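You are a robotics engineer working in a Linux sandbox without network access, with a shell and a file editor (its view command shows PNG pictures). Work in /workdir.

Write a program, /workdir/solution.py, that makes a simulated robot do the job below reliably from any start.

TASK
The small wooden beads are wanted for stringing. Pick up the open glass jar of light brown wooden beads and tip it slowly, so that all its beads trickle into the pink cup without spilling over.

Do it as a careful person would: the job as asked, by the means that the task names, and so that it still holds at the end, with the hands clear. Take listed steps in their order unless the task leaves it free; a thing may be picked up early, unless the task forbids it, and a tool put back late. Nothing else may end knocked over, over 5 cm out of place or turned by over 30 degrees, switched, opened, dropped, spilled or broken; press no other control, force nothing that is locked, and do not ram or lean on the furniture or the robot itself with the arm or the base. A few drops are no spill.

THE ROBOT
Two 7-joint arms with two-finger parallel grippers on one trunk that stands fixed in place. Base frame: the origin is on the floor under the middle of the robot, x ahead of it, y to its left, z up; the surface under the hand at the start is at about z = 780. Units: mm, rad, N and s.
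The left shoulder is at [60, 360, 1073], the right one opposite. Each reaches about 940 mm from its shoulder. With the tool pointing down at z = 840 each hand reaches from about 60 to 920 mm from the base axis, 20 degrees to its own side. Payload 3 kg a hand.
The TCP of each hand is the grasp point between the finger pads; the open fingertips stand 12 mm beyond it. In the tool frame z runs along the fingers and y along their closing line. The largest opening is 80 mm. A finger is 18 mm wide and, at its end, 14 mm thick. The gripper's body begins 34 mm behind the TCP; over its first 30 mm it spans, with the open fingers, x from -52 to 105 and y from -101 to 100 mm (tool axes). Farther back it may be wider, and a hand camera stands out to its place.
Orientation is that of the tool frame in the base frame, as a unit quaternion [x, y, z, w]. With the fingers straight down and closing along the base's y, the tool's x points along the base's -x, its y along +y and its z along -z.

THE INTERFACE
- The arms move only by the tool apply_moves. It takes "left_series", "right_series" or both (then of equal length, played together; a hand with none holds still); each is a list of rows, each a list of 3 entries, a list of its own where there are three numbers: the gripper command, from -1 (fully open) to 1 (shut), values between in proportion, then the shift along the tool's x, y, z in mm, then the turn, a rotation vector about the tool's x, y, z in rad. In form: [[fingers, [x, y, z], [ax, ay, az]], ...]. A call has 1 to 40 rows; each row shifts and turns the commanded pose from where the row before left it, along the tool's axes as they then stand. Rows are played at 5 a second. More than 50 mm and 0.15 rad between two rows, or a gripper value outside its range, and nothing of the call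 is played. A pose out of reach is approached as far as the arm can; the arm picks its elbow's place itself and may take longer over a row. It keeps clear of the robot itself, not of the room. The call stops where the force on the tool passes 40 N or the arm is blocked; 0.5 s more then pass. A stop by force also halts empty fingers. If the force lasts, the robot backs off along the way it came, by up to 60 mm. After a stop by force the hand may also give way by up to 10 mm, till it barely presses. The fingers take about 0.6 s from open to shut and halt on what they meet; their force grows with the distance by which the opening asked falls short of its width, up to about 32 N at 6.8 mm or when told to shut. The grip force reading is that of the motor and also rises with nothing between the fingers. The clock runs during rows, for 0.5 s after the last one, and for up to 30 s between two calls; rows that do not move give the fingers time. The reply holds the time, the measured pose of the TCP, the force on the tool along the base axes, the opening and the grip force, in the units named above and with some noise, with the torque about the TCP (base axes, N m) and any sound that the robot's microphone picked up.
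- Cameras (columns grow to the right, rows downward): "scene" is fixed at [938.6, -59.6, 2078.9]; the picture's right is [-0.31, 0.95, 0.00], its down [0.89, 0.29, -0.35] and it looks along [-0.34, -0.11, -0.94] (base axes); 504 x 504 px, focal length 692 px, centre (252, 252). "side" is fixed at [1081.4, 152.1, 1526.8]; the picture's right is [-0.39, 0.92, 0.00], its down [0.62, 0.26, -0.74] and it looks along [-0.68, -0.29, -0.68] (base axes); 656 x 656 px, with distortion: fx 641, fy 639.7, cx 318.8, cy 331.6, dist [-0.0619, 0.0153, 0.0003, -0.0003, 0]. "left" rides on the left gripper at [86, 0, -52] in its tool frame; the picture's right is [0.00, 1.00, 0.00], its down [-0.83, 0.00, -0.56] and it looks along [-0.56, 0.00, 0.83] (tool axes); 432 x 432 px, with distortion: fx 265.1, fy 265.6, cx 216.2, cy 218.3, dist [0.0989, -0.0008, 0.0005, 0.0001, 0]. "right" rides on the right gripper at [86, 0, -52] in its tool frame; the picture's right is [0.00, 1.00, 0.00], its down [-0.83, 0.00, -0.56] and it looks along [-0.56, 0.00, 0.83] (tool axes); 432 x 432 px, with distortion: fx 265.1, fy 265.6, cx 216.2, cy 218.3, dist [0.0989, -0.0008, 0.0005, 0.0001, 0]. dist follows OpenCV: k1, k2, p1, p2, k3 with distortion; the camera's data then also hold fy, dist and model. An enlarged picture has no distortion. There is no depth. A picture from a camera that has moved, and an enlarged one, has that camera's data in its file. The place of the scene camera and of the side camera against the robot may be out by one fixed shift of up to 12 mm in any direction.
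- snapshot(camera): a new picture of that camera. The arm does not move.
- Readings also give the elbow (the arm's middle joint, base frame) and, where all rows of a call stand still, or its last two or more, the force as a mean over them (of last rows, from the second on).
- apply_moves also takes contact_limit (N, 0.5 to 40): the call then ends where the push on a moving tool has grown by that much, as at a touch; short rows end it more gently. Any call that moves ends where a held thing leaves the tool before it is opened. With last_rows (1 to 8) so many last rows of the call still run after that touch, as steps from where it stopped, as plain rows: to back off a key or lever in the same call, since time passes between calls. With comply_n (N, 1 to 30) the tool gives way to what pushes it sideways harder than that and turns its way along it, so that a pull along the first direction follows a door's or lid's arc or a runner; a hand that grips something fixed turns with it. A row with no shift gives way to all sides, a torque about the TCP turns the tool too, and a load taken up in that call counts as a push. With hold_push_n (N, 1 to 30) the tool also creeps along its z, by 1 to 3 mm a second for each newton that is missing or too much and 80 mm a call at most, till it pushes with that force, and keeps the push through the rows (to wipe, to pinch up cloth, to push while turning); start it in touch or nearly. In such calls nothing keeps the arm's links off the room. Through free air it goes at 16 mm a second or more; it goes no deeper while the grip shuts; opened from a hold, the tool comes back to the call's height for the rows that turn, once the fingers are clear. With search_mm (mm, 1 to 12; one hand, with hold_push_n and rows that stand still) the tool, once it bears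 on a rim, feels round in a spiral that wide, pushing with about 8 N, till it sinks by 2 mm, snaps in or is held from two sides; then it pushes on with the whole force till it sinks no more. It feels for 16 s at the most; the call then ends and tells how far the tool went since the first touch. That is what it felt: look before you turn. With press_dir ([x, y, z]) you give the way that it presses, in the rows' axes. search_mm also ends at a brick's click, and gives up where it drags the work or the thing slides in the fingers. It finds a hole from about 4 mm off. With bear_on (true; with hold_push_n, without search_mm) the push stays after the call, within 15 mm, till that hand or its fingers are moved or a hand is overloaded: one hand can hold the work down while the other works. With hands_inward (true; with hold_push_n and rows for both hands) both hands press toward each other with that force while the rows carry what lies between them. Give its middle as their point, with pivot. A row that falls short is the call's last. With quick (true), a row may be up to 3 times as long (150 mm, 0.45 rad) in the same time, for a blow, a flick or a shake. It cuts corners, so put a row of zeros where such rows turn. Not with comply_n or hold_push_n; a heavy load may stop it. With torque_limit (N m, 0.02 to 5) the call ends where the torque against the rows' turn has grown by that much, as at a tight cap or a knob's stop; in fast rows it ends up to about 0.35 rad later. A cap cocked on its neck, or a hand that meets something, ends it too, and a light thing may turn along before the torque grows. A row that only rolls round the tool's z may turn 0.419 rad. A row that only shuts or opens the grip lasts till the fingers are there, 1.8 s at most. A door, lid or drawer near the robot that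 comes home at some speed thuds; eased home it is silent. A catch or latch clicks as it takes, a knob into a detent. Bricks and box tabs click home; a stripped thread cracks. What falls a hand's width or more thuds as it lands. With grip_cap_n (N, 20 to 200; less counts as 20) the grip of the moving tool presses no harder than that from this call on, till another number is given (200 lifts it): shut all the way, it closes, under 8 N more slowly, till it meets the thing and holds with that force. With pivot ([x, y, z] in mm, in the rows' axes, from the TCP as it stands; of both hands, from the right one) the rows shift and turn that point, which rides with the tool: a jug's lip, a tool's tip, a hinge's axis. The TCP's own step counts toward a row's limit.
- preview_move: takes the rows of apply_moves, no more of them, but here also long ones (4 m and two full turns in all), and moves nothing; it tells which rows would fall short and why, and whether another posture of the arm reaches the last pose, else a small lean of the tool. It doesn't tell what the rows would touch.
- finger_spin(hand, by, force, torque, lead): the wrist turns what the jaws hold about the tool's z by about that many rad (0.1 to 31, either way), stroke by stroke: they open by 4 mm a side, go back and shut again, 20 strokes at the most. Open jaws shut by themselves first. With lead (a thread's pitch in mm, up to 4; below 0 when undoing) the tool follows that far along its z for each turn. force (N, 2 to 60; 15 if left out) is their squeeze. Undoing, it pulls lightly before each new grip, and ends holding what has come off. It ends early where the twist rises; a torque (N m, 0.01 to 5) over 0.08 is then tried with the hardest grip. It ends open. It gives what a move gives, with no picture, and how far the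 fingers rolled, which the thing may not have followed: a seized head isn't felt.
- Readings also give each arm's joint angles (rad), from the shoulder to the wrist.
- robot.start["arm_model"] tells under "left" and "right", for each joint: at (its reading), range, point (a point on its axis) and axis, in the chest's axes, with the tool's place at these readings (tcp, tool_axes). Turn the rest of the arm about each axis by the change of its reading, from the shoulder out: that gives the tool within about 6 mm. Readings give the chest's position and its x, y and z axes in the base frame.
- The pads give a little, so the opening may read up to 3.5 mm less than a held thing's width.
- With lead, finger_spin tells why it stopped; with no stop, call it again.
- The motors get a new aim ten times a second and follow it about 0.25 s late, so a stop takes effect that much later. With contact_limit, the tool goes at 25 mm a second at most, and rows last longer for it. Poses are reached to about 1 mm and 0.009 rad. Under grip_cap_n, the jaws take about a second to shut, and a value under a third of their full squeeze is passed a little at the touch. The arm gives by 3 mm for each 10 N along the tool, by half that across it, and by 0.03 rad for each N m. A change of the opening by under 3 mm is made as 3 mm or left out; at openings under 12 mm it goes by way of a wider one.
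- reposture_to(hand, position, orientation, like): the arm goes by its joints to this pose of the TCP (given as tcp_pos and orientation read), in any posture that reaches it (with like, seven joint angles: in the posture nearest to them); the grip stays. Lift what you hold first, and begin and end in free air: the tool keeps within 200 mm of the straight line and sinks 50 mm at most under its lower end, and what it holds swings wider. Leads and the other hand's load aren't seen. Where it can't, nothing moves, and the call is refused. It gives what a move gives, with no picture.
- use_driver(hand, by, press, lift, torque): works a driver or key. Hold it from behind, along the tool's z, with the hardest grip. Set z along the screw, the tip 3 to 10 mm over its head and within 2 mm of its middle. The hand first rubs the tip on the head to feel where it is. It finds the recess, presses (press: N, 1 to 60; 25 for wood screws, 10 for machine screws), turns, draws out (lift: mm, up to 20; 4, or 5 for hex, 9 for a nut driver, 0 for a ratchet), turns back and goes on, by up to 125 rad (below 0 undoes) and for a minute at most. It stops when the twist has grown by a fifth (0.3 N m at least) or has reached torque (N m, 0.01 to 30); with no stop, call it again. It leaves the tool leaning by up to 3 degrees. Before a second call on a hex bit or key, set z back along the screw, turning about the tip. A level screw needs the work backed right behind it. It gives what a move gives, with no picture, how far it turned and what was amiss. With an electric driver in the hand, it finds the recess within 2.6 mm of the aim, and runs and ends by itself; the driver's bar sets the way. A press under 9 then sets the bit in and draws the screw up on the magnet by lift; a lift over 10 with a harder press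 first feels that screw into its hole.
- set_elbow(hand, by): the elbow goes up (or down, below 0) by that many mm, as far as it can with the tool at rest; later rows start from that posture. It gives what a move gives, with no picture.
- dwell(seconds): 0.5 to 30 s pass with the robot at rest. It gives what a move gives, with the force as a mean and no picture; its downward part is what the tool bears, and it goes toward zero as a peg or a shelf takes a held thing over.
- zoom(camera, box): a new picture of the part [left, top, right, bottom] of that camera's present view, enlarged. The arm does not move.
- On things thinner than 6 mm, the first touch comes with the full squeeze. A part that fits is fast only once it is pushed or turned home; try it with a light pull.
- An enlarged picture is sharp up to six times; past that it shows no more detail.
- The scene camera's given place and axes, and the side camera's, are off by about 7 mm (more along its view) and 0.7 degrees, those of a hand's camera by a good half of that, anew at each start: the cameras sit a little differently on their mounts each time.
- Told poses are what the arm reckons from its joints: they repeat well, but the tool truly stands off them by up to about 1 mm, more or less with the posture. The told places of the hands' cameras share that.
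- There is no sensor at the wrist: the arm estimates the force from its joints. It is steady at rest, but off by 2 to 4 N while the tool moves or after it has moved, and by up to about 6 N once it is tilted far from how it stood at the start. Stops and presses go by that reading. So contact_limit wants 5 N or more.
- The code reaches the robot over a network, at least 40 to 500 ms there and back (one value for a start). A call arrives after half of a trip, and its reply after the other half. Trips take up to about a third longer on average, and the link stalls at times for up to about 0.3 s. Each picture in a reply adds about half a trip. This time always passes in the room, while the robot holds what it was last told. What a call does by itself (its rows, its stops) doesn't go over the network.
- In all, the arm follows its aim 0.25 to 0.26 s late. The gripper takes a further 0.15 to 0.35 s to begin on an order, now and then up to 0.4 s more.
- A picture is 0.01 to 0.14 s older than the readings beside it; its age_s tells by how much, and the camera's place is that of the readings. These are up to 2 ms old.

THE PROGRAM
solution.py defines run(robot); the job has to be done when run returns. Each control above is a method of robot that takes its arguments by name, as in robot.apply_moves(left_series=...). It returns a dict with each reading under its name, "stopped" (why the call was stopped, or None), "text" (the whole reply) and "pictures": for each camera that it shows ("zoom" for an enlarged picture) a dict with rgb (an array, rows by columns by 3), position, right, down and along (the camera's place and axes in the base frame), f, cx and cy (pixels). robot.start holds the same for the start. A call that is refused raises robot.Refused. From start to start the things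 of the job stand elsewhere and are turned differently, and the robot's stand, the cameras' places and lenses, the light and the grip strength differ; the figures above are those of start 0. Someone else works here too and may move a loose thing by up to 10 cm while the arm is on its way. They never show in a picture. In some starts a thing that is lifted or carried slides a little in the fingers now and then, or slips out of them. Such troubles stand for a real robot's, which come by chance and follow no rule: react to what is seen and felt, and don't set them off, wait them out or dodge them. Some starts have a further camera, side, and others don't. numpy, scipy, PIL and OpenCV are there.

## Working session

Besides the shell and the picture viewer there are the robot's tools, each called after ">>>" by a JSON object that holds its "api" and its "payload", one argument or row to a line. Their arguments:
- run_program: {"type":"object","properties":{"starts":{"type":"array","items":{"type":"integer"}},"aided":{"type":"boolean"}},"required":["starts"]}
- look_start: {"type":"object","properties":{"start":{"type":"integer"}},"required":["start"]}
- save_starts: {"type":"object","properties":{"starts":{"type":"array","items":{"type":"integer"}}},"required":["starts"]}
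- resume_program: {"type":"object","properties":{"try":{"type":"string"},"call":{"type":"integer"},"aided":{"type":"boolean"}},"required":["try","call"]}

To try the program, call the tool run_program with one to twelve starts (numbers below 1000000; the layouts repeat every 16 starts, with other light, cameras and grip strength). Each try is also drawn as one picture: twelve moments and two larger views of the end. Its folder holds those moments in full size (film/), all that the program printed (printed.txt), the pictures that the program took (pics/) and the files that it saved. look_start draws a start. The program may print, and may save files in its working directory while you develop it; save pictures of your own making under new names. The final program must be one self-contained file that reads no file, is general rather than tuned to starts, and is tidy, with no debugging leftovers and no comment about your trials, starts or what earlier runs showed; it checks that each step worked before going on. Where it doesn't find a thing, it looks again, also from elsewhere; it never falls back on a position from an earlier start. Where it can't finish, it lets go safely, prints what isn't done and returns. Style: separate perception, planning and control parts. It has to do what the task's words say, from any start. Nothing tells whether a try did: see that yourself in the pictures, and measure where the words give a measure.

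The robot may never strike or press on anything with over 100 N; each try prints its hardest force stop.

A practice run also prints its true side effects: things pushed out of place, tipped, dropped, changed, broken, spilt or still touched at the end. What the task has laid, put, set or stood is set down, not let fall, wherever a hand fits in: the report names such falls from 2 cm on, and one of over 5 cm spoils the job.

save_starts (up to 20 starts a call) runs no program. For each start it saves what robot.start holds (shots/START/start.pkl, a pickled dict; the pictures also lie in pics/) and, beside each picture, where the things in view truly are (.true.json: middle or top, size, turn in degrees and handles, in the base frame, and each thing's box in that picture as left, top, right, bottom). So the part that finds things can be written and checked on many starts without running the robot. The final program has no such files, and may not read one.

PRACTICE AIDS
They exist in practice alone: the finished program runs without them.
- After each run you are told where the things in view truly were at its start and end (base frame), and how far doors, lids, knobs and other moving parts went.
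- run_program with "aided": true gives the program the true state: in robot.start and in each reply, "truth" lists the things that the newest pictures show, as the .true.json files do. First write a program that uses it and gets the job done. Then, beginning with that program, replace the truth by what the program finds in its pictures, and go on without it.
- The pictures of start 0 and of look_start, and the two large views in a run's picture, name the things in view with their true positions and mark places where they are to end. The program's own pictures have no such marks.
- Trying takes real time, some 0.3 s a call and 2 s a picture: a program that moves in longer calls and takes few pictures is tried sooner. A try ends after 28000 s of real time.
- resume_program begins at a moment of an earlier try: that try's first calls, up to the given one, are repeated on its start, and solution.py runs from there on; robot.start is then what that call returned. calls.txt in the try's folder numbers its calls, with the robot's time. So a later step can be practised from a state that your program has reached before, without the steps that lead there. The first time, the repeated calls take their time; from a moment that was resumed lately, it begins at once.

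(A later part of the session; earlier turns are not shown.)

View /workdir/view/m_scene0.png

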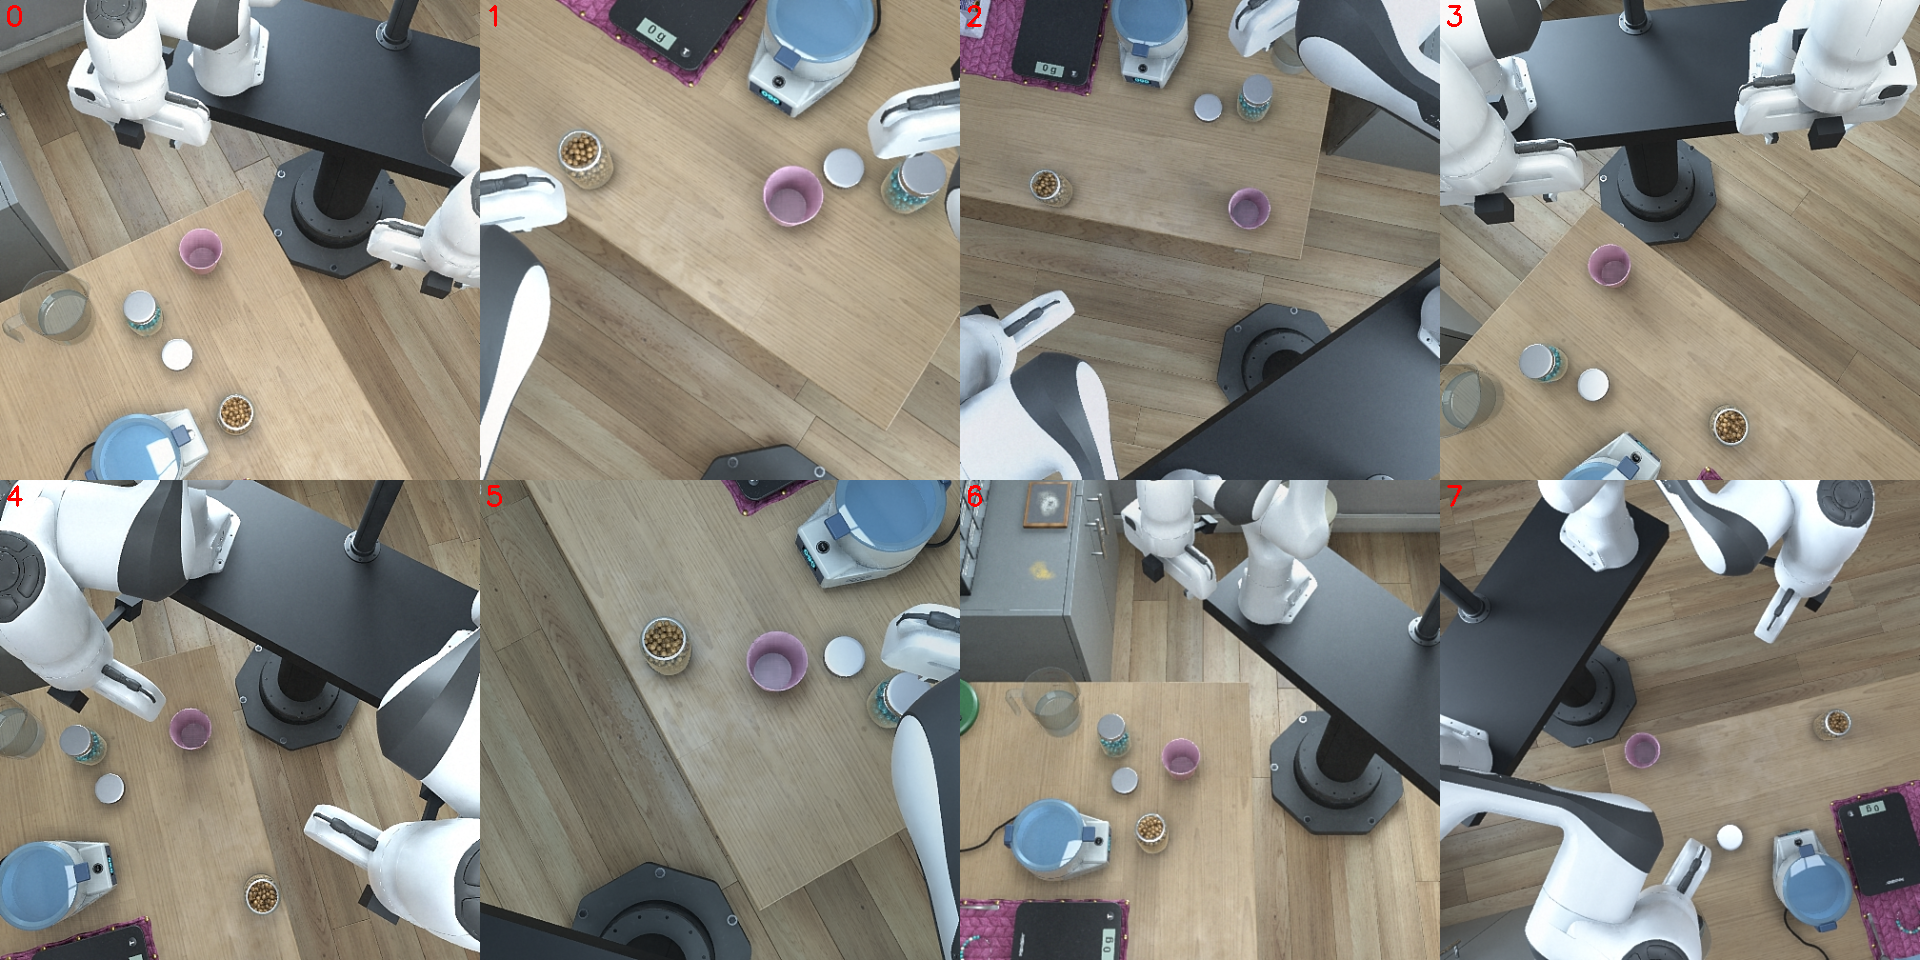

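View /workdir/view/m_scene1.png

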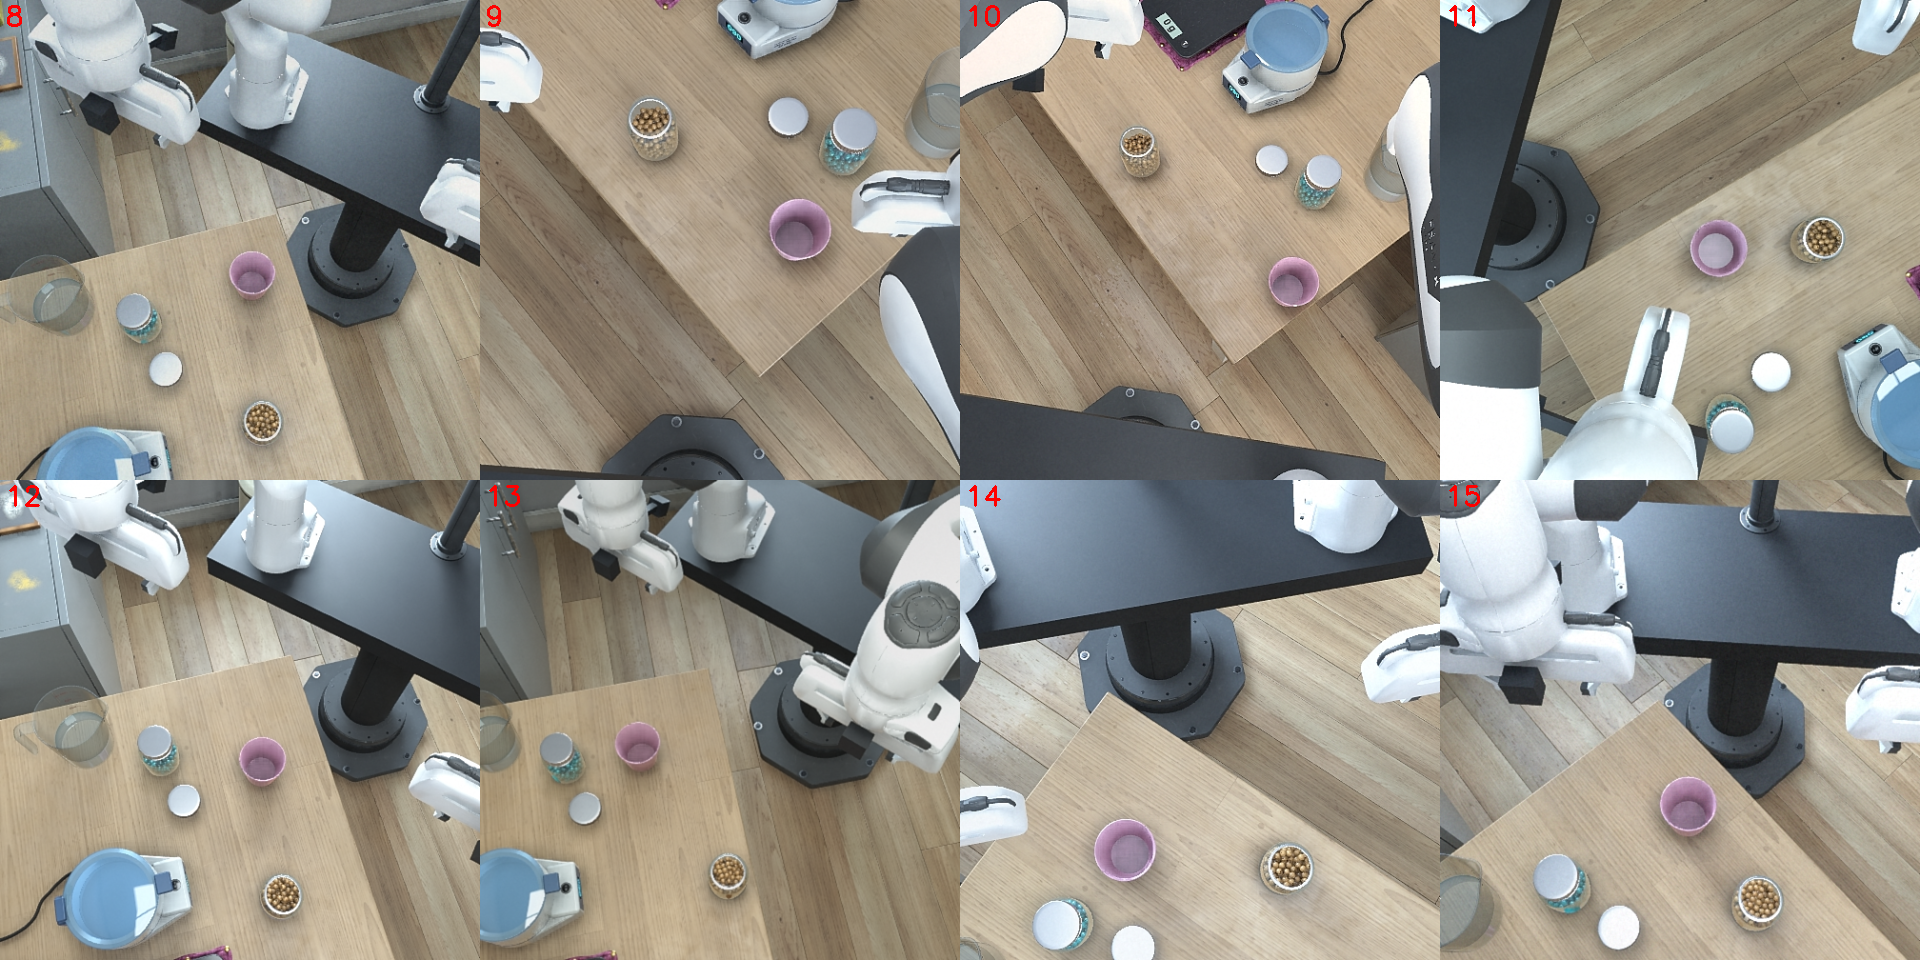

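```bash
cd /workdir; cat > solution.py <<'E'
import numpy as np, pickle
def run(robot):
    t = {o['name']:o for o in robot.start['truth']} if isinstance(robot.start.get('truth'), list) else robot.start.get('truth')
    print(robot.start.get('truth'))
    for cam, box in [('side',[155,525,275,645]),('side',[145,320,265,440]),('side',[380,100,656,376]),('side',[0,0,220,220]),('scene',[206,393,290,477]),('side',[50,380,170,500])]:
        r = robot.zoom(camera=cam, box=box)
        p = r['pictures']['zoom']
        print(r['text'], {k:(v if k!='rgb' else v.shape) for k,v in p.items()})
    r = robot.zoom(camera='left', box=[0,0,432,432])
    p = r['pictures']['zoom']
    print(r['text'], {k:(v if k!='rgb' else v.shape) for k,v in p.items()})
    r = robot.preview_move(left_series=[[-1,[0,0,100],[0,0,0]],[-1,[0,0,0],[0,0,3.14]],[-1,[0,0,0],[0,1.5,0]]])
    print(r)
    r = robot.apply_moves(left_series=[[-1,[0,0,10],[0,0,0]]])
    print({k:v for k,v in r.items() if k!='pictures'}, list(r['pictures']))
    print([m for m in dir(robot) if not m.startswith('_')])
E
```

```text
(no output)
```

>>> {"api": "run_program", "payload": {
  "starts": [0],
  "aided": true
}}

```text
start 0: the program ran to its end; ended at 2 s after 9 calls; force stops 0; side effects: none; picture: runs/002_start0/film.png
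truly, at the start (base frame, mm): jar of wooden beads middle [818.0, -88.0, 829.0], turned -148.0 degrees; weighing cup middle [541.0, -251.0, 818.0], turned -90.0 degrees; lid middle [693.0, -318.0, 874.0], turned -135.0 degrees; jar of turquoise glass beads middle [693.0, -318.0, 829.0], turned -135.0 degrees; water jug middle [753.0, -470.0, 852.0], turned -45.0 degrees
truly, at the end (base frame, mm): jar of wooden beads middle [818.0, -88.0, 829.0], turned -148.0 degrees; weighing cup middle [541.0, -251.0, 818.0], turned -90.0 degrees; lid middle [693.0, -318.0, 874.0], turned -135.0 degrees; jar of turquoise glass beads middle [693.0, -318.0, 829.0], turned -135.0 degrees; water jug middle [753.0, -470.0, 852.0], turned -45.0 degrees
dles': [[810.0, -527.0, 860.0]]}], 'pictures': {}}
{'stopped': None, 'text': "clock: 1.9\nleft_tcp_pos: [570.5, 127.4, 1149.6]\nleft_orientation: [0.001, 1.0, 0.0, 0.0]\nleft_ft_force: [0.4, 0.7, 0.4]\nleft_moment: [0.04, 0.02, -0.04]\nleft_gripper_width: 80.0\nleft_grip_force: 0.1\nleft_joint angles: [0.346, -0.002, 0.082, 1.868, 0.0, 1.278, 0.428]\nleft_elbow: [134.0, 325.9, 1389.1]\nright_tcp_pos: [499.9, -336.1, 1194.3]\nright_orientation: [0.0, 1.0, 0.0, 0.0]\nright_ft_force: [0.0, 0.0, 0.1]\nright_moment: [0.0, -0.01, 0.0]\nright_gripper_width: 80.0\nright_grip_force: 0.0\nright_joint angles: [0.021, -0.379, 0.028, 2.15, 0.01, 1.37, 0.044]\nright_elbow: [20.0, -359.0, 1397.0]\nleft joints allow a turn about the tool's z of: [4.014, -1.571]\nchest position: [-0.0, -0.0, 1072.7]\nchest axes: [[1.0, 0.0, 0.0001], [0.0, 1.0, 0.0], [-0.0001, 0.0, 1.0]]", 'clock': 1.9, 'left_tcp_pos': [570.5, 127.4, 1149.6], 'left_orientation': [0.001, 1.0, 0.0, 0.0], 'left_ft_force': [0.4, 0.7, 0.4], 'left_moment': [0.04, 0.02, -0.04], 'left_gripper_width':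 80.0, 'left_grip_force': 0.1, 'left_joint angles': [0.346, -0.002, 0.082, 1.868, 0.0, 1.278, 0.428], 'left_elbow': [134.0, 325.9, 1389.1], 'right_tcp_pos': [499.9, -336.1, 1194.3], 'right_orientation': [0.0, 1.0, 0.0, 0.0], 'right_ft_force': [0.0, 0.0, 0.1], 'right_moment': [0.0, -0.01, 0.0], 'right_gripper_width': 80.0, 'right_grip_force': 0.0, 'right_joint angles': [0.021, -0.379, 0.028, 2.15, 0.01, 1.37, 0.044], 'right_elbow': [20.0, -359.0, 1397.0], "left joints allow a turn about the tool's z of": [4.014, -1.571], 'chest position': [-0.0, -0.0, 1072.7], 'chest axes': [[1.0, 0.0, 0.0001], [0.0, 1.0, 0.0], [-0.0001, 0.0, 1.0]], 'truth': [{'name': 'jar of wooden beads', 'centre': [818.0, -88.0, 829.0], 'size': [72.0, 72.0, 98.0], 'yaw': -148.0, 'tilt': 0, 'foot_top_z': [780.0, 878.0]}, {'name': 'weighing cup', 'centre': [541.0, -251.0, 818.0], 'size': [84.0, 82.0, 75.0], 'yaw': -90.0, 'tilt': 0, 'foot_top_z': [780.0, 855.0]}, {'name': 'lid', 'centre': [693.0, -318.0, 874.0], 'size': [61.0, 61.0, 15.0], 'yaw': -135.0, 'tilt': 0, 'foot_top_z': [866.0, 881.0]}, {'name': 'jar of turquoise glass beads', 'centre': [693.0, -318.0, 829.0], 'size': [72.0, 72.0, 98.0], 'yaw': -135.0, 'tilt': 0, 'foot_top_z': [780.0, 878.0]}, {'name': 'water jug', 'centre': [753.0, -470.0, 852.0], 'size': [173.0, 120.0, 145.0], 'yaw': -45.0, 'tilt': 0, 'foot_top_z': [780.0, 925.0], 'handles': [[810.0, -527.0, 860.0]]}]} []
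['Refused', 'start']
```

```bash
cd /workdir; ls -R runs/002_start0 | head -60; cut -c1-900 runs/002_start0/printed.txt; cat runs/002_start0/calls.txt
```

```text
runs/002_start0:
calls.txt
film
film.png
pics
printed.txt
solution.py

runs/002_start0/film:
00_0s.png
01_0s.png
02_0s.png
03_0s.png
04_0s.png
05_0s.png
06_2s.png
07_2s.png
08_2s.png
09_2s.png
10_2s.png
11_2s.png

runs/002_start0/pics:
000_left.json
000_left.png
000_right.json
000_right.png
000_scene.json
000_scene.png
000_side.json
000_side.png
001_zoom.json
001_zoom.png
002_zoom.json
002_zoom.png
003_zoom.json
003_zoom.png
004_zoom.json
004_zoom.png
005_zoom.json
005_zoom.png
006_zoom.json
006_zoom.png
007_zoom.json
007_zoom.png
[{'name': 'jar of wooden beads', 'centre': [818.0, -88.0, 829.0], 'size': [72.0, 72.0, 98.0], 'yaw': -148.0, 'tilt': 0, 'foot_top_z': [780.0, 878.0]}, {'name': 'weighing cup', 'centre': [541.0, -251.0, 818.0], 'size': [84.0, 82.0, 75.0], 'yaw': -90.0, 'tilt': 0, 'foot_top_z': [780.0, 855.0]}, {'name': 'lid', 'centre': [693.0, -318.0, 874.0], 'size': [61.0, 61.0, 15.0], 'yaw': -135.0, 'tilt': 0, 'foot_top_z': [866.0, 881.0]}, {'name': 'jar of turquoise glass beads', 'centre': [693.0, -318.0, 829.0], 'size': [72.0, 72.0, 98.0], 'yaw': -135.0, 'tilt': 0, 'foot_top_z': [780.0, 878.0]}, {'name': 'water jug', 'centre': [753.0, -470.0, 852.0], 'size': [173.0, 120.0, 145.0], 'yaw': -45.0, 'tilt': 0, 'foot_top_z': [780.0, 925.0], 'handles': [[810.0, -527.0, 860.0]]}]
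5.26 times; it has an f, cx and cy of its own {'position': array([1081.4,  152.1, 1526.8]), 'right': array([-0.3899,  0.9209,  0.    ]), 'down': array([ 0.6237,  0.2641, -0.7357]), 'along': array([-0.6775, -0.2869, -0.6773]), 'f': 3370.8, 'cx': 882.0, 'cy': -1024.7, 'age_s': 0.049, 'rgb': (656, 656, 3)}
5.42 times; it has an f, cx and cy of its own {'position': array([1081.4,  152.1, 1526.8]), 'right': array([-0.3899,  0.9209,  0.    ]), 'down': array([ 0.6237,  0.2641, -0.7357]), 'along': array([-0.6775, -0.2869, -0.6773]), 'f': 3474.2, 'cx': 947.4, 'cy': 63.3, 'age_s': 0.055, 'rgb': (656, 656, 3)}
2.31 times; it has an f, cx and cy of its own {'position': array([1081.4,  152.1, 1526.8]), 'right': array([-0.3899,  0.9209,  0.    ]), 'down': array([ 0.6237,  0.2641, -0.7357]), 'along': array([-0.6775, -0.2869, -0.6773]), 'f': 1478.7, 'cx': -141.5, 'cy': 550.2, 'age_s': 0.027, 'rgb': (656, 656, 3)}
2.85 times; it has an f, cx and cy of its own {'position': array([1081.4,  152.1, 1526.8]), 'right': array([-0.3899,  0.9209,  0.    ]), 'down': array([ 0.6237,  0.2641, -0.7357]), 'along': array([-0.6775, -0.2869, -0.6773]), 'f': 1827.0, 'cx': 937.0, 'cy': 975.8, 'age_s': 0.043, 'rgb': (656, 656, 3)}
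6.00 times; it has an f, cx and cy of its own {'position': array([ 938.6,  -59.6, 2078.9]), 'right': array([-0.3061,  0.952 ,  0.    ]), 'down': array([ 0.8907,  0.2864, -0.353 ]), 'along': array([-0.336 , -0.108 , -0.9356]), 'f': 4154.2, 'cx': 276.0, 'cy': -846.0, 'age_s': 0.042, 'rgb': (504, 504, 3)}
5.32 times; it has an f, cx and cy of its own {'position': array([1081.4,  152.1, 1526.8]), 'right': array([-0.3899,  0.9209,  0.    ]), 'down': array([ 0.6237,  0.2641, -0.7357]), 'along': array([-0.6775, -0.2869, -0.6773]), 'f': 3408.5, 'cx': 1449.6, 'cy': -256.5, 'age_s': 0.045, 'rgb': (656, 656, 3)}
1.06 times; it has an f, cx and cy of its own {'position': array([ 484.3,  127.7, 1211.3]), 'right': array([0.0016, 1.    , 0.    ]), 'down': array([ 0.8271, -0.0013,  0.5621]), 'along': array([ 0.5621, -0.0009, -0.8271]), 'f': 280.5, 'cx': 216.1, 'cy': 217.7, 'age_s': 0.033, 'rgb': (432, 432, 3)}
{'stopped': None, 'text': 'every row is in reach', 'every row is in reach': '', 'truth': [{'name': 'jar of wooden beads', 'centre': [818.0, -88.0, 829.0], 'size': [72.0, 72.0, 98.0], 'yaw': -148.0, 'tilt': 0, 'foot_top_z': [780.0, 878.0]}, {'name': 'weighing cup', 'centre': [541.0, -251.0, 818.0], 'size': [84.0, 82.0, 75.0], 'yaw': -90.0, 'tilt': 0, 'foot_top_z': [780.0, 855.0]}, {'name': 'lid', 'centre': [693.0, -318.0, 874.0], 'size': [61.0, 61.0, 15.0], 'yaw': -135.0, 'tilt': 0, 'foot_top_z': [866.0, 881.0]}, {'name': 'jar of turquoise glass beads', 'centre': [693.0, -318.0, 829.0], 'size': [72.0, 72.0, 98.0], 'yaw': -135.0, 'tilt': 0, 'foot_top_z': [780.0, 878.0]}, {'name': 'water jug', 'centre': [753.0, -470.0, 852.0], 'size': [173.0, 120.0, 145.0], 'yaw': -45.0, 'tilt': 0, 'foot_top_z': [780.0, 925.0], 'handles': [[810.0, -527.0, 860.0]]}], 'pictures': {}}
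{'stopped': None, 'text': "clock: 1.9\nleft_tcp_pos: [570.5, 127.4, 1149.6]\nleft_orientation: [0.001, 1.0, 0.0, 0.0]\nleft_ft_force: [0.4, 0.7, 0.4]\nleft_moment: [0.04, 0.02, -0.04]\nleft_gripper_width: 80.0\nleft_grip_force: 0.1\nleft_joint angles: [0.346, -0.002, 0.082, 1.868, 0.0, 1.278, 0.428]\nleft_elbow: [134.0, 325.9, 1389.1]\nright_tcp_pos: [499.9, -336.1, 1194.3]\nright_orientation: [0.0, 1.0, 0.0, 0.0]\nright_ft_force: [0.0, 0.0, 0.1]\nright_moment: [0.0, -0.01, 0.0]\nright_gripper_width: 80.0\nright_grip_force: 0.0\nright_joint angles: [0.021, -0.379, 0.028, 2.15, 0.01, 1.37, 0.044]\nright_elbow: [20.0, -359.0, 1397.0]\nleft joints allow a turn about the tool's z of: [4.014, -1.571]\nchest position: [-0.0, -0.0, 1072.7]\nchest axes: [[1.0, 0.0, 0.0001], [0.0, 1.0, 0.0], [-0.0001, 0.0, 1.0]]", 'clock': 1.9, 'left_tcp_pos': [570.5, 127.4, 1149.6], 'left_orientation': [0.001, 1
['Refused', 'start']
1 0.1 s zoom
2 0.2 s zoom
3 0.4 s zoom
4 0.5 s zoom
5 0.7 s zoom
6 0.8 s zoom
7 0.9 s zoom
8 1.1 s preview_move
9 1.9 s apply_moves
```

```bash
cd /workdir; cat > mont.py <<'E'
import sys,numpy as np,cv2
from PIL import Image
out,cols,size=sys.argv[1],int(sys.argv[2]),int(sys.argv[3])
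ims=[]
for f in sys.argv[4:]:
    im=np.array(Image.open(f).convert('RGB'))
    s=size/max(im.shape[:2])
    im=cv2.resize(im,None,fx=s,fy=s,interpolation=cv2.INTER_AREA if s<1 else cv2.INTER_CUBIC)
    c=np.zeros((size,size,3),np.uint8); c[:im.shape[0],:im.shape[1]]=im[:size,:size]
    cv2.putText(c,'/'.join(f.split('/')[-3:]).replace('pics/','').replace('.png',''),(3,12),0,0.42,(255,0,0),1)
    ims.append(c)
while len(ims)%cols: ims.append(np.zeros_like(ims[0]))
Image.fromarray(np.vstack([np.hstack(ims[i:i+cols]) for i in range(0,len(ims),cols)])).save(out)
E
python3 mont.py view/a.png 3 600 runs/002_start0/pics/00[1-6]_zoom.png
```

```text
(no output)
```

View /workdir/view/a.png

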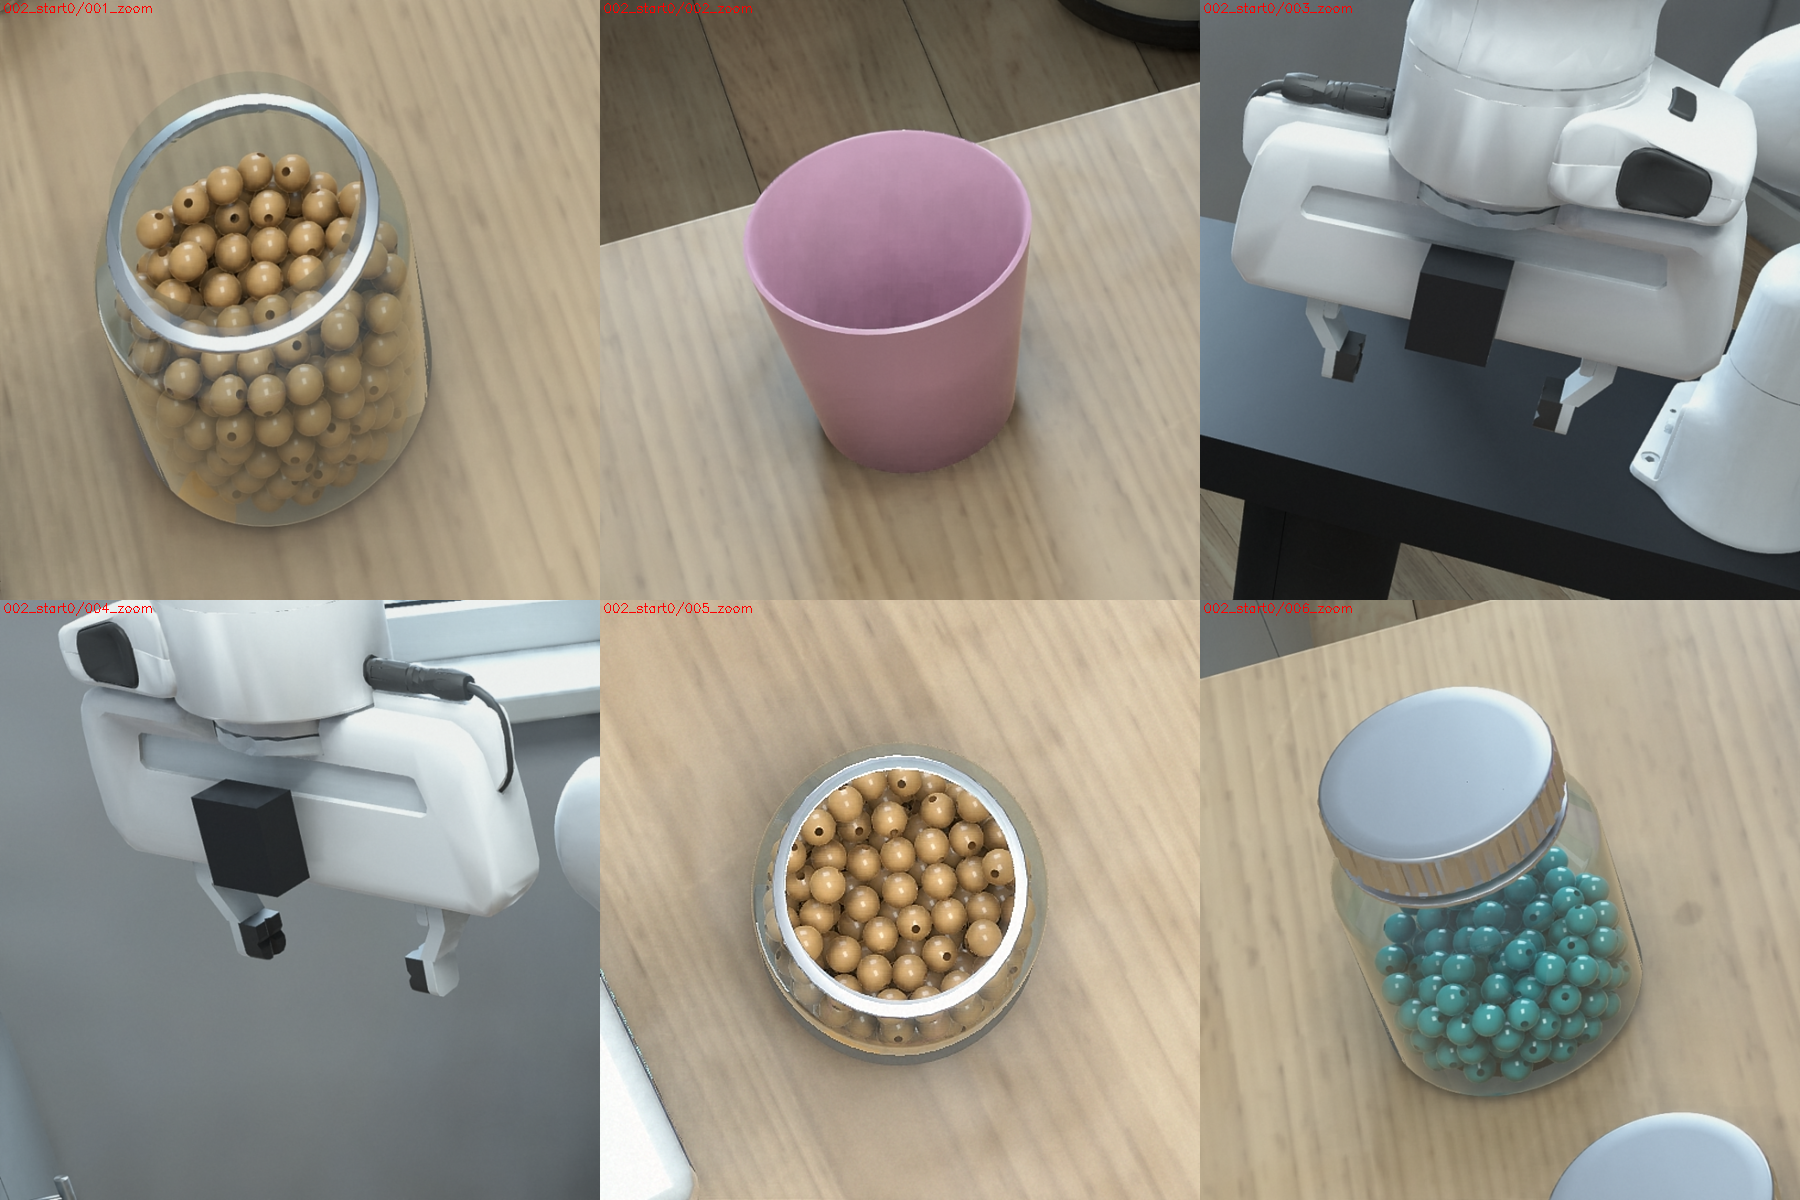

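```bash
cd /workdir; cat > kin0.py <<'E'
import numpy as np, pickle
from scipy.spatial.transform import Rotation as Rot
def rot(v): return Rot.from_rotvec(v).as_matrix()
class Arm:
    def __init__(s, start, side):
        m=start['arm_model'][side]; c=np.array(start['chest position'])
        s.q0=np.array(m['at']); s.lim=np.array(m['range']); s.P=np.array(m['point'])+c; s.A=np.array(m['axis']); s.A/=np.linalg.norm(s.A,axis=1)[:,None]
        s.tcp=np.array(m['tcp'])+c; s.R0=np.array(m['tool_axes']).T
        K=np.zeros((7,3,3))
        for i,a in enumerate(s.A): K[i]=[[0,-a[2],a[1]],[a[2],0,-a[0]],[-a[1],a[0],0]]
        s.K=K; s.K2=K@K
    def fk(s,q):
        d=q-s.q0
        Rj=np.eye(3)+np.sin(d)[:,None,None]*s.K+(1-np.cos(d))[:,None,None]*s.K2
        R=np.eye(3);t=np.zeros(3);P=np.zeros((7,3));A=np.zeros((7,3));T=[]
        for i in range(7):
            P[i]=R@s.P[i]+t;A[i]=R@s.A[i]
            R=R@Rj[i];t=P[i]-R@s.P[i];T.append((R,t))
        return R@s.tcp+t,R@s.R0,P,A,T
    def ik(s,p,Rt,q,it=60,qn=None):
        q=q.copy()
        for k in range(it):
            x,R,P,A,_=s.fk(q)
            e=np.r_[(p-x)/300,Rot.from_matrix(Rt@R.T).as_rotvec()]
            J=np.vstack([np.cross(A,x-P).T/300,A.T])
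            n=np.linalg.norm(e)
            if n<1e-4: return q,True
            dq=J.T@np.linalg.solve(J@J.T+1e-3*np.eye(6),e*min(1,0.5/n))
            q=np.clip(q+dq,s.lim[:,0],s.lim[:,1])
        return q,n<3e-3
def side_R(head,pitch):
    h,p=np.radians(head),np.radians(pitch)
    z=np.array([np.cos(h)*np.cos(p),np.sin(h)*np.cos(p),-np.sin(p)])
    x=np.array([np.cos(h)*np.sin(p),np.sin(h)*np.sin(p),np.cos(p)])
    return np.c_[x,np.cross(z,x),z]
E
cat > /tmp/b.py <<'E'
import sys; sys.path.insert(0,'/workdir')
from kin0 import *
np.set_printoptions(precision=2,suppress=True,linewidth=150)
s=pickle.load(open('shots/0/start.pkl','rb'))
a=Arm(s,'left')
rng=np.random.default_rng(0)
def best(p,R,n=25):
    out=[]
    for k in range(n):
        q,ok=a.ik(p,R,rng.uniform(a.lim[:,0],a.lim[:,1])*np.array([.5,.6,.5,1,1,1,1]))
        if ok:
            m=np.minimum(q-a.lim[:,0],a.lim[:,1]-q).min()
            x,Rr,P,A,_=a.fk(q)
            out.append((m,q,P,A))
    out.sort(key=lambda o:-o[0])
    return out
for jar in [(818,-88),(688,53),(817,204),(608,91)]:
    for head in [30,0,-20,-45,-70,-90]:
        o=best(np.array([*jar,843.]),side_R(head,15))
        o=[k for k in o if k[2][3][2]>1000]
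        for m,q,P,A in o[:2]: print(jar,head,round(m,2),q,'elbow',P[3].round(),'wrist',P[4].round(),'ax6',A[5])
        if not o: print(jar,head,None)
E
python3 /tmp/b.py
```

```text
(818, -88) 30 None
(818, -88) 0 0.49 [ 0.71  1.24 -0.24  0.94 -1.83  0.54 -0.84] elbow [ 320.  164. 1100.] wrist [633. -22. 953.] ax6 [ 0.19 -0.67  0.72]
(818, -88) 0 0.48 [ 0.73  1.25 -0.28  0.94 -1.79  0.52 -0.83] elbow [ 318.  161. 1098.] wrist [633. -23. 954.] ax6 [ 0.19 -0.67  0.71]
(818, -88) -20 0.41 [ 0.77  1.32 -0.51  0.79 -2.44  0.18 -0.14] elbow [ 321.  163. 1081.] wrist [655. -16. 981.] ax6 [-0.3  -0.94  0.14]
(818, -88) -20 0.32 [ 0.85  1.4  -0.75  0.73 -2.37  0.1   0.03] elbow [ 314.  155. 1065.] wrist [651. -30. 982.] ax6 [-0.35 -0.94 -0.03]
(818, -88) -45 0.43 [0.52 1.22 0.03 0.92 2.44 0.37 0.57] elbow [ 341.  196. 1104.] wrist [656.   6. 968.] ax6 [-0.69 -0.5  -0.52]
(818, -88) -45 0.1 [-2.2  -1.35  2.4   1.02  2.76  0.58  1.02] elbow [ 294.  132. 1084.] wrist [632.  -8. 941.] ax6 [-0.53 -0.21 -0.82]
(818, -88) -70 0.46 [0.41 1.27 0.07 0.89 1.76 0.75 0.99] elbow [ 357.  224. 1087.] wrist [685.  63. 944.] ax6 [-0.59  0.01 -0.81]
(818, -88) -70 0.45 [0.34 1.28 0.21 0.88 1.63 0.69 0.98] elbow [ 361.  234. 1085.] wrist [685.  63. 944.] ax6 [-0.6   0.01 -0.8 ]
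(818, -88) -90 None
(688, 53) 30 0.85 [ 0.23  0.88  0.53  1.77 -2.01  1.42 -0.69] elbow [ 332.  254. 1219.] wrist [502.  10. 962.] ax6 [ 0.53 -0.59  0.61]
(688, 53) 30 0.69 [ 0.03  1.    0.78  1.78 -2.17  1.58 -0.76] elbow [ 356.  294. 1194.] wrist [499.  14. 958.] ax6 [ 0.52 -0.54  0.67]
(688, 53) 0 0.54 [-1.85 -0.94  2.32  1.85 -2.28  0.5   0.07] elbow [ 198.   99. 1213.] wrist [511.  47. 981.] ax6 [-0.02 -1.   -0.07]
(688, 53) 0 0.53 [ 1.    0.76 -0.48  1.89 -2.33  0.69 -0.14] elbow [ 239.  153. 1251.] wrist [511.  66. 981.] ax6 [ 0.04 -0.99  0.14]
(688, 53) -20 None
(688, 53) -45 0.33 [-0.29  0.86  0.72  1.88  2.54  0.59 -0.17] elbow [ 345.  388. 1230.] wrist [573. 189. 980.] ax6 [-0.67 -0.73  0.16]
(688, 53) -45 0.32 [-0.26  0.85  0.69  1.89  2.54  0.6  -0.14] elbow [ 343.  382. 1234.] wrist [571. 187. 981.] ax6 [-0.67 -0.73  0.14]
(688, 53) -70 0.95 [-0.01  0.77  0.34  1.83  1.86  0.85  0.47] elbow [ 337.  336. 1245.] wrist [589. 208. 973.] ax6 [-0.88 -0.2  -0.43]
(688, 53) -70 0.92 [0.18 0.74 0.12 1.84 1.95 0.97 0.5 ] elbow [ 327.  302. 1251.] wrist [587. 208. 971.] ax6 [-0.87 -0.18 -0.47]
(688, 53) -90 0.58 [-2.22 -1.15  2.22  1.7   2.2   1.77  0.81] elbow [ 298.  153. 1158.] wrist [624. 237. 955.] ax6 [-0.69  0.19 -0.7 ]
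(688, 53) -90 0.52 [-2.3  -1.06  2.34  1.68  2.09  1.69  0.77] elbow [ 307.  173. 1177.] wrist [627. 237. 958.] ax6 [-0.72  0.18 -0.67]
(817, 204) 30 0.69 [ 0.04  0.93  0.38  1.58 -2.17  1.11 -0.74] elbow [ 358.  318. 1199.] wrist [628. 164. 959.] ax6 [ 0.52 -0.55  0.65]
(817, 204) 30 0.62 [-0.05  0.97  0.5   1.59 -2.24  1.16 -0.78] elbow [ 363.  336. 1193.] wrist [627. 166. 957.] ax6 [ 0.51 -0.52  0.68]
(817, 204) 0 0.13 [ 0.65  0.92 -0.49  1.59 -2.74  0.54  0.12] elbow [ 318.  211. 1206.] wrist [640. 194. 981.] ax6 [-0.03 -0.99 -0.11]
(817, 204) 0 0.12 [ 0.85  1.04 -0.73  1.56 -2.74  0.47  0.35] elbow [ 302.  169. 1180.] wrist [638. 174. 977.] ax6 [-0.09 -0.94 -0.33]
(817, 204) -20 0.01 [-0.23  0.91  0.47  1.6   2.85  0.56 -0.18] elbow [ 356.  390. 1209.] wrist [656. 279. 980.] ax6 [-0.29 -0.94  0.17]
(817, 204) -45 0.76 [-0.32  0.97  0.55  1.56  1.95  0.57  0.4 ] elbow [ 358.  414. 1194.] wrist [666. 306. 975.] ax6 [-0.72 -0.58 -0.38]
(817, 204) -45 0.49 [ 0.49  0.93 -0.48  1.64  2.38  1.04  0.73] elbow [ 340.  253. 1203.] wrist [646. 292. 960.] ax6 [-0.65 -0.4  -0.65]
(817, 204) -70 0.74 [ 0.03  0.99 -0.04  1.39  1.67  1.16  0.8 ] elbow [ 370.  353. 1176.] wrist [695. 355. 956.] ax6 [-0.72 -0.07 -0.69]
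(817, 204) -70 0.73 [ 0.11  1.   -0.15  1.39  1.74  1.21  0.8 ] elbow [ 369.  338. 1175.] wrist [695. 355. 956.] ax6 [-0.72 -0.06 -0.7 ]
(817, 204) -90 0.5 [-0.1   1.23  0.1   0.97  1.24  1.41  0.97] elbow [ 385.  383. 1102.] wrist [745. 391. 945.] ax6 [-0.57  0.21 -0.8 ]
(817, 204) -90 0.5 [-0.1   1.23  0.11  0.97  1.23  1.41  0.97] elbow [ 384.  384. 1102.] wrist [745. 391. 945.] ax6 [-0.57  0.21 -0.8 ]
(608, 91) 30 0.98 [ 1.09  0.67 -0.41  2.06 -1.61  0.99 -0.44] elbow [ 206.  148. 1273.] wrist [434.  34. 973.] ax6 [ 0.55 -0.73  0.42]
(608, 91) 30 0.98 [ 0.9   0.63 -0.19  2.06 -1.69  1.1  -0.45] elbow [ 230.  173. 1279.] wrist [433.  35. 973.] ax6 [ 0.55 -0.72  0.42]
(608, 91) 0 0.52 [-1.61 -0.87  2.21  2.16 -2.34  0.59  0.23] elbow [ 137.   90. 1240.] wrist [430.  71. 979.] ax6 [-0.06 -0.97 -0.22]
(608, 91) 0 0.52 [-1.56 -0.92  2.16  2.15 -2.34  0.55  0.29] elbow [ 126.   80. 1227.] wrist [430.  66. 978.] ax6 [-0.07 -0.96 -0.28]
(608, 91) -20 None
(608, 91) -45 0.29 [-0.67  0.93  0.98  2.18  2.57  0.62 -0.46] elbow [ 322.  481. 1226.] wrist [509. 246. 973.] ax6 [-0.55 -0.71  0.43]
(608, 91) -45 0.27 [-0.14  0.57  0.47  2.24  2.59  0.86 -0.03] elbow [ 296.  354. 1298.] wrist [484. 218. 982.] ax6 [-0.7  -0.71  0.03]
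(608, 91) -70 0.89 [-0.12  0.61  0.38  2.14  1.93  0.94  0.32] elbow [ 306.  359. 1287.] wrist [521. 249. 977.] ax6 [-0.92 -0.25 -0.3 ]
(608, 91) -70 0.84 [-0.63  0.89  0.93  2.11  1.72  0.57  0.21] elbow [ 323.  469. 1233.] wrist [530. 252. 980.] ax6 [-0.94 -0.28 -0.2 ]
(608, 91) -90 1.05 [0.13 0.66 0.05 1.99 1.58 1.24 0.51] elbow [ 317.  322. 1271.] wrist [565. 271. 971.] ax6 [-0.87  0.13 -0.47]
(608, 91) -90 1.05 [ 0.21  0.66 -0.03  1.99  1.61  1.28  0.51] elbow [ 315.  310. 1271.] wrist [565. 271. 971.] ax6 [-0.87  0.13 -0.47]
```

```bash
cd /workdir; cat kin0.py > base0.py; cat >> base0.py <<'E'
np.set_printoptions(precision=2,suppress=True,linewidth=150)
class Ctl:
    def __init__(s,robot,side='left'):
        s.r=robot;s.side=side;s.last=robot.start;s.g=-1
    def pose(s):
        return np.array(s.last[s.side+'_tcp_pos']),Rot.from_quat(s.last[s.side+'_orientation']).as_matrix()
    def q(s): return np.array(s.last[s.side+'_joint angles'])
    def show(s,tag):
        l=s.last;d=s.side
        print(tag,l['clock'],l['stopped'],l[d+'_tcp_pos'],'q',l[d+'_joint angles'],'F',l[d+'_ft_force'],'M',l[d+'_moment'],'w',l[d+'_gripper_width'],l[d+'_grip_force'],[x for x in l['text'].split('\n') if not x.startswith(('left','right','chest','clock'))])
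    def path(s,poses,**kw):
        p,R=s.pose();rows=[]
        for p2,R2 in poses:
            rows.append([s.g,(R.T@(p2-p)).tolist(),Rot.from_matrix(R.T@R2).as_rotvec().tolist()]);p,R=p2,R2
        for i in range(0,len(rows),40):
            s.last=s.r.apply_moves(**{s.side+'_series':rows[i:i+40]},**kw)
    def line(s,p2,R2,step=30,turn=0.1,**kw):
        p,R=s.pose();w=Rot.from_matrix(R2@R.T).as_rotvec()
        n=int(max(1,np.ceil(np.linalg.norm(p2-p)/step),np.ceil(np.linalg.norm(w)/turn)))
        s.path([(p+(p2-p)*k/n,rot(w*k/n)@R) for k in range(1,n+1)],**kw)
    def grip(s,g,**kw):
        s.g=g;s.last=s.r.apply_moves(**{s.side+'_series':[[g,[0,0,0],[0,0,0]]]*3},**kw)
    def repost(s,p,R,like=None):
        kw={} if like is None else dict(like=[float(x) for x in like])
        s.last=s.r.reposture_to(hand=s.side,position=[float(x) for x in p],orientation=Rot.from_matrix(R).as_quat().tolist(),**kw)
    def zoom_at(s,cam,pt,size,pic=None):
        c=pic or s.r.start['pictures'].get(cam)
        if c is None: return
        d=np.array(pt)-c['position'];z=d@c['along']
        u=c['cx']+c['f']*(d@c['right'])/z;v=c['cy']+c['f']*(d@c['down'])/z;h=c['f']*size/z/2
        N=c['rgb'].shape[0];h=min(h,N/2);u=np.clip(u,h,N-h);v=np.clip(v,h,N-h)
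        return s.r.zoom(camera=cam,box=[int(u-h),int(v-h),int(u+h),int(v+h)])
def truth(r,name):
    return np.array([o for o in r['truth'] if o['name']==name][0]['centre'])
E
cat base0.py > solution.py; cat >> solution.py <<'E'
def run(robot):
    c=Ctl(robot);jar=truth(robot.start,'jar of wooden beads');cup=truth(robot.start,'weighing cup')
    R=side_R(-60,15);u=np.array([np.cos(np.radians(-60)),np.sin(np.radians(-60)),0])
    g=np.array([jar[0],jar[1],780+62.])
    c.repost(g-200*u+[0,0,120],R,like=[0,0.7,0.3,1.9,1.9,0.9,0.4]);c.show('rep')
    robot.snapshot(camera='left')
    R0=side_R(-60,0)
    c.line(g-220*u+[0,0,40],R0);c.show('a')
    s=robot.snapshot(camera='left')
    c.zoom_at('left',jar,130,s['pictures']['left'])
    c.zoom_at('side',c.pose()[0]-80*u,350)
    c.zoom_at('scene',c.pose()[0]-80*u,350)
    c.line(g-90*u,R);c.show('b')
    robot.snapshot(camera='left')
    c.zoom_at('side',c.pose()[0]-50*u,350)
    c.line(g-7*u,R,step=10,contact_limit=6);c.show('c')
    robot.snapshot(camera='left')
    c.zoom_at('side',c.pose()[0],200)
    c.zoom_at('scene',c.pose()[0],200)
    c.grip(1);c.show('grip')
    robot.snapshot(camera='left')
    c.line(g-7*u+[0,0,150],R,step=20);c.show('lift')
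    robot.snapshot(camera='left')
    c.zoom_at('side',c.pose()[0],200)
    c.last=robot.dwell(seconds=1);c.show('dw')
E
```

```text
(no output)
```

>>> {"api": "run_program", "payload": {
  "starts": [9],
  "aided": true
}}

```text
start 9: the program ran to its end; ended at 17 s after 20 calls; force stops 0; side effects: jar wood is still touched; picture: runs/003_start9/film.png
truly, at the start (base frame, mm): jar of wooden beads middle [662.0, 71.0, 829.0], turned -54.0 degrees; weighing cup middle [519.0, -146.0, 818.0], turned 48.0 degrees; lid middle [658.0, -212.0, 874.0], turned -135.0 degrees; jar of turquoise glass beads middle [658.0, -212.0, 829.0], turned -135.0 degrees; water jug middle [718.0, -364.0, 852.0], turned -45.0 degrees; lid middle [707.0, -127.0, 787.0], turned -135.0 degrees
truly, at the end (base frame, mm): jar of wooden beads middle [662.0, 71.0, 978.0], turned -54.0 degrees; weighing cup middle [519.0, -146.0, 818.0], turned 48.0 degrees; start key of the ultrasonic cleaner middle [844.0, -51.0, 831.0], slid to -0.0 (shut 0.0, open 2.0); lid middle [707.0, -127.0, 787.0], turned -135.0 degrees; lid middle [658.0, -212.0, 874.0], turned -135.0 degrees; bead scale tare button middle [929.0, 75.0, 803.0], slid to -0.0 (shut 0.0, open 2.0); lid of the ultrasonic cleaner middle [911.0, -119.0, 890.0], turned to -0.0 degrees (shut 0.0, open 102.0); jar of turquoise glass beads middle [658.0, -212.0, 829.0], turned -135.0 degrees; ultrasonic cleaner middle [902.0, -110.0, 833.0], turned -135.0 degrees; water jug middle [718.0, -364.0, 852.0], turned -45.0 degrees; bead scale middle [1029.0, 53.0, 793.0], turned -135.0 degrees
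truly, parts that move: start key of the ultrasonic cleaner slides from 0 (shut) to 2 (open) mm: -0 at the start, -0 to -0 on the way, -0 at the end; bead scale tare button slides from 0 (shut) to 2 (open) mm: -0 at the start, -0 to -0 on the way, -0 at the end; lid of the ultrasonic cleaner turns from 0 (shut) to 102 (open) degrees: -0 at the start, -0 to -0 on the way, -0 at the end
rep 3.3 None [561.8, 244.7, 962.4] q [-0.169, 0.091, 0.12, 2.525, 1.85, 1.098, 0.52] F [2.1, -1.0, 0.0] M [0.05, -0.01, -0.13] w 79.9 0.1 []
a 4.6 None [552.3, 261.0, 882.1] q [-0.262, 0.447, 0.072, 2.461, 1.878, 1.466, 0.211] F [1.3, 0.6, 0.7] M [0.03, 0.2, -0.25] w 79.9 0.1 []
b 6.7 None [617.1, 148.8, 841.7] q [-0.028, 0.546, 0.188, 2.222, 2.089, 1.018, 0.291] F [4.1, 1.1, 1.8] M [0.06, 0.18, -0.51] w 79.9 0.0 []
c 10.8 None [658.9, 77.0, 841.2] q [0.068, 0.656, 0.234, 2.018, 2.169, 0.897, 0.309] F [1.4, -1.9, 0.9] M [0.03, 0.11, -0.09] w 79.9 0.1 []
grip 12.8 None [658.7, 76.9, 841.8] q [0.072, 0.651, 0.236, 2.019, 2.178, 0.885, 0.304] F [1.7, 0.5, 1.1] M [0.02, 0.16, -0.32] w 71.0 43.0 []
lift 15.1 None [658.5, 77.4, 990.9] q [0.051, 0.318, 0.283, 2.115, 2.066, 0.78, 0.59] F [1.5, 0.3, -1.7] M [-0.01, 0.18, -0.21] w 71.0 43.5 []
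dw 16.9 None [658.5, 77.4, 991.1] q [0.051, 0.318, 0.283, 2.115, 2.066, 0.782, 0.588] F [1.0, 0.9, -1.9] M [-0.07, 0.16, -0.18] w 71.0 43.0 []
```

```bash
cd /workdir; python3 mont.py view/a.png 4 480 $(ls runs/003_start9/pics/*.png | grep -v /000_)
```

```text
(no output)
```

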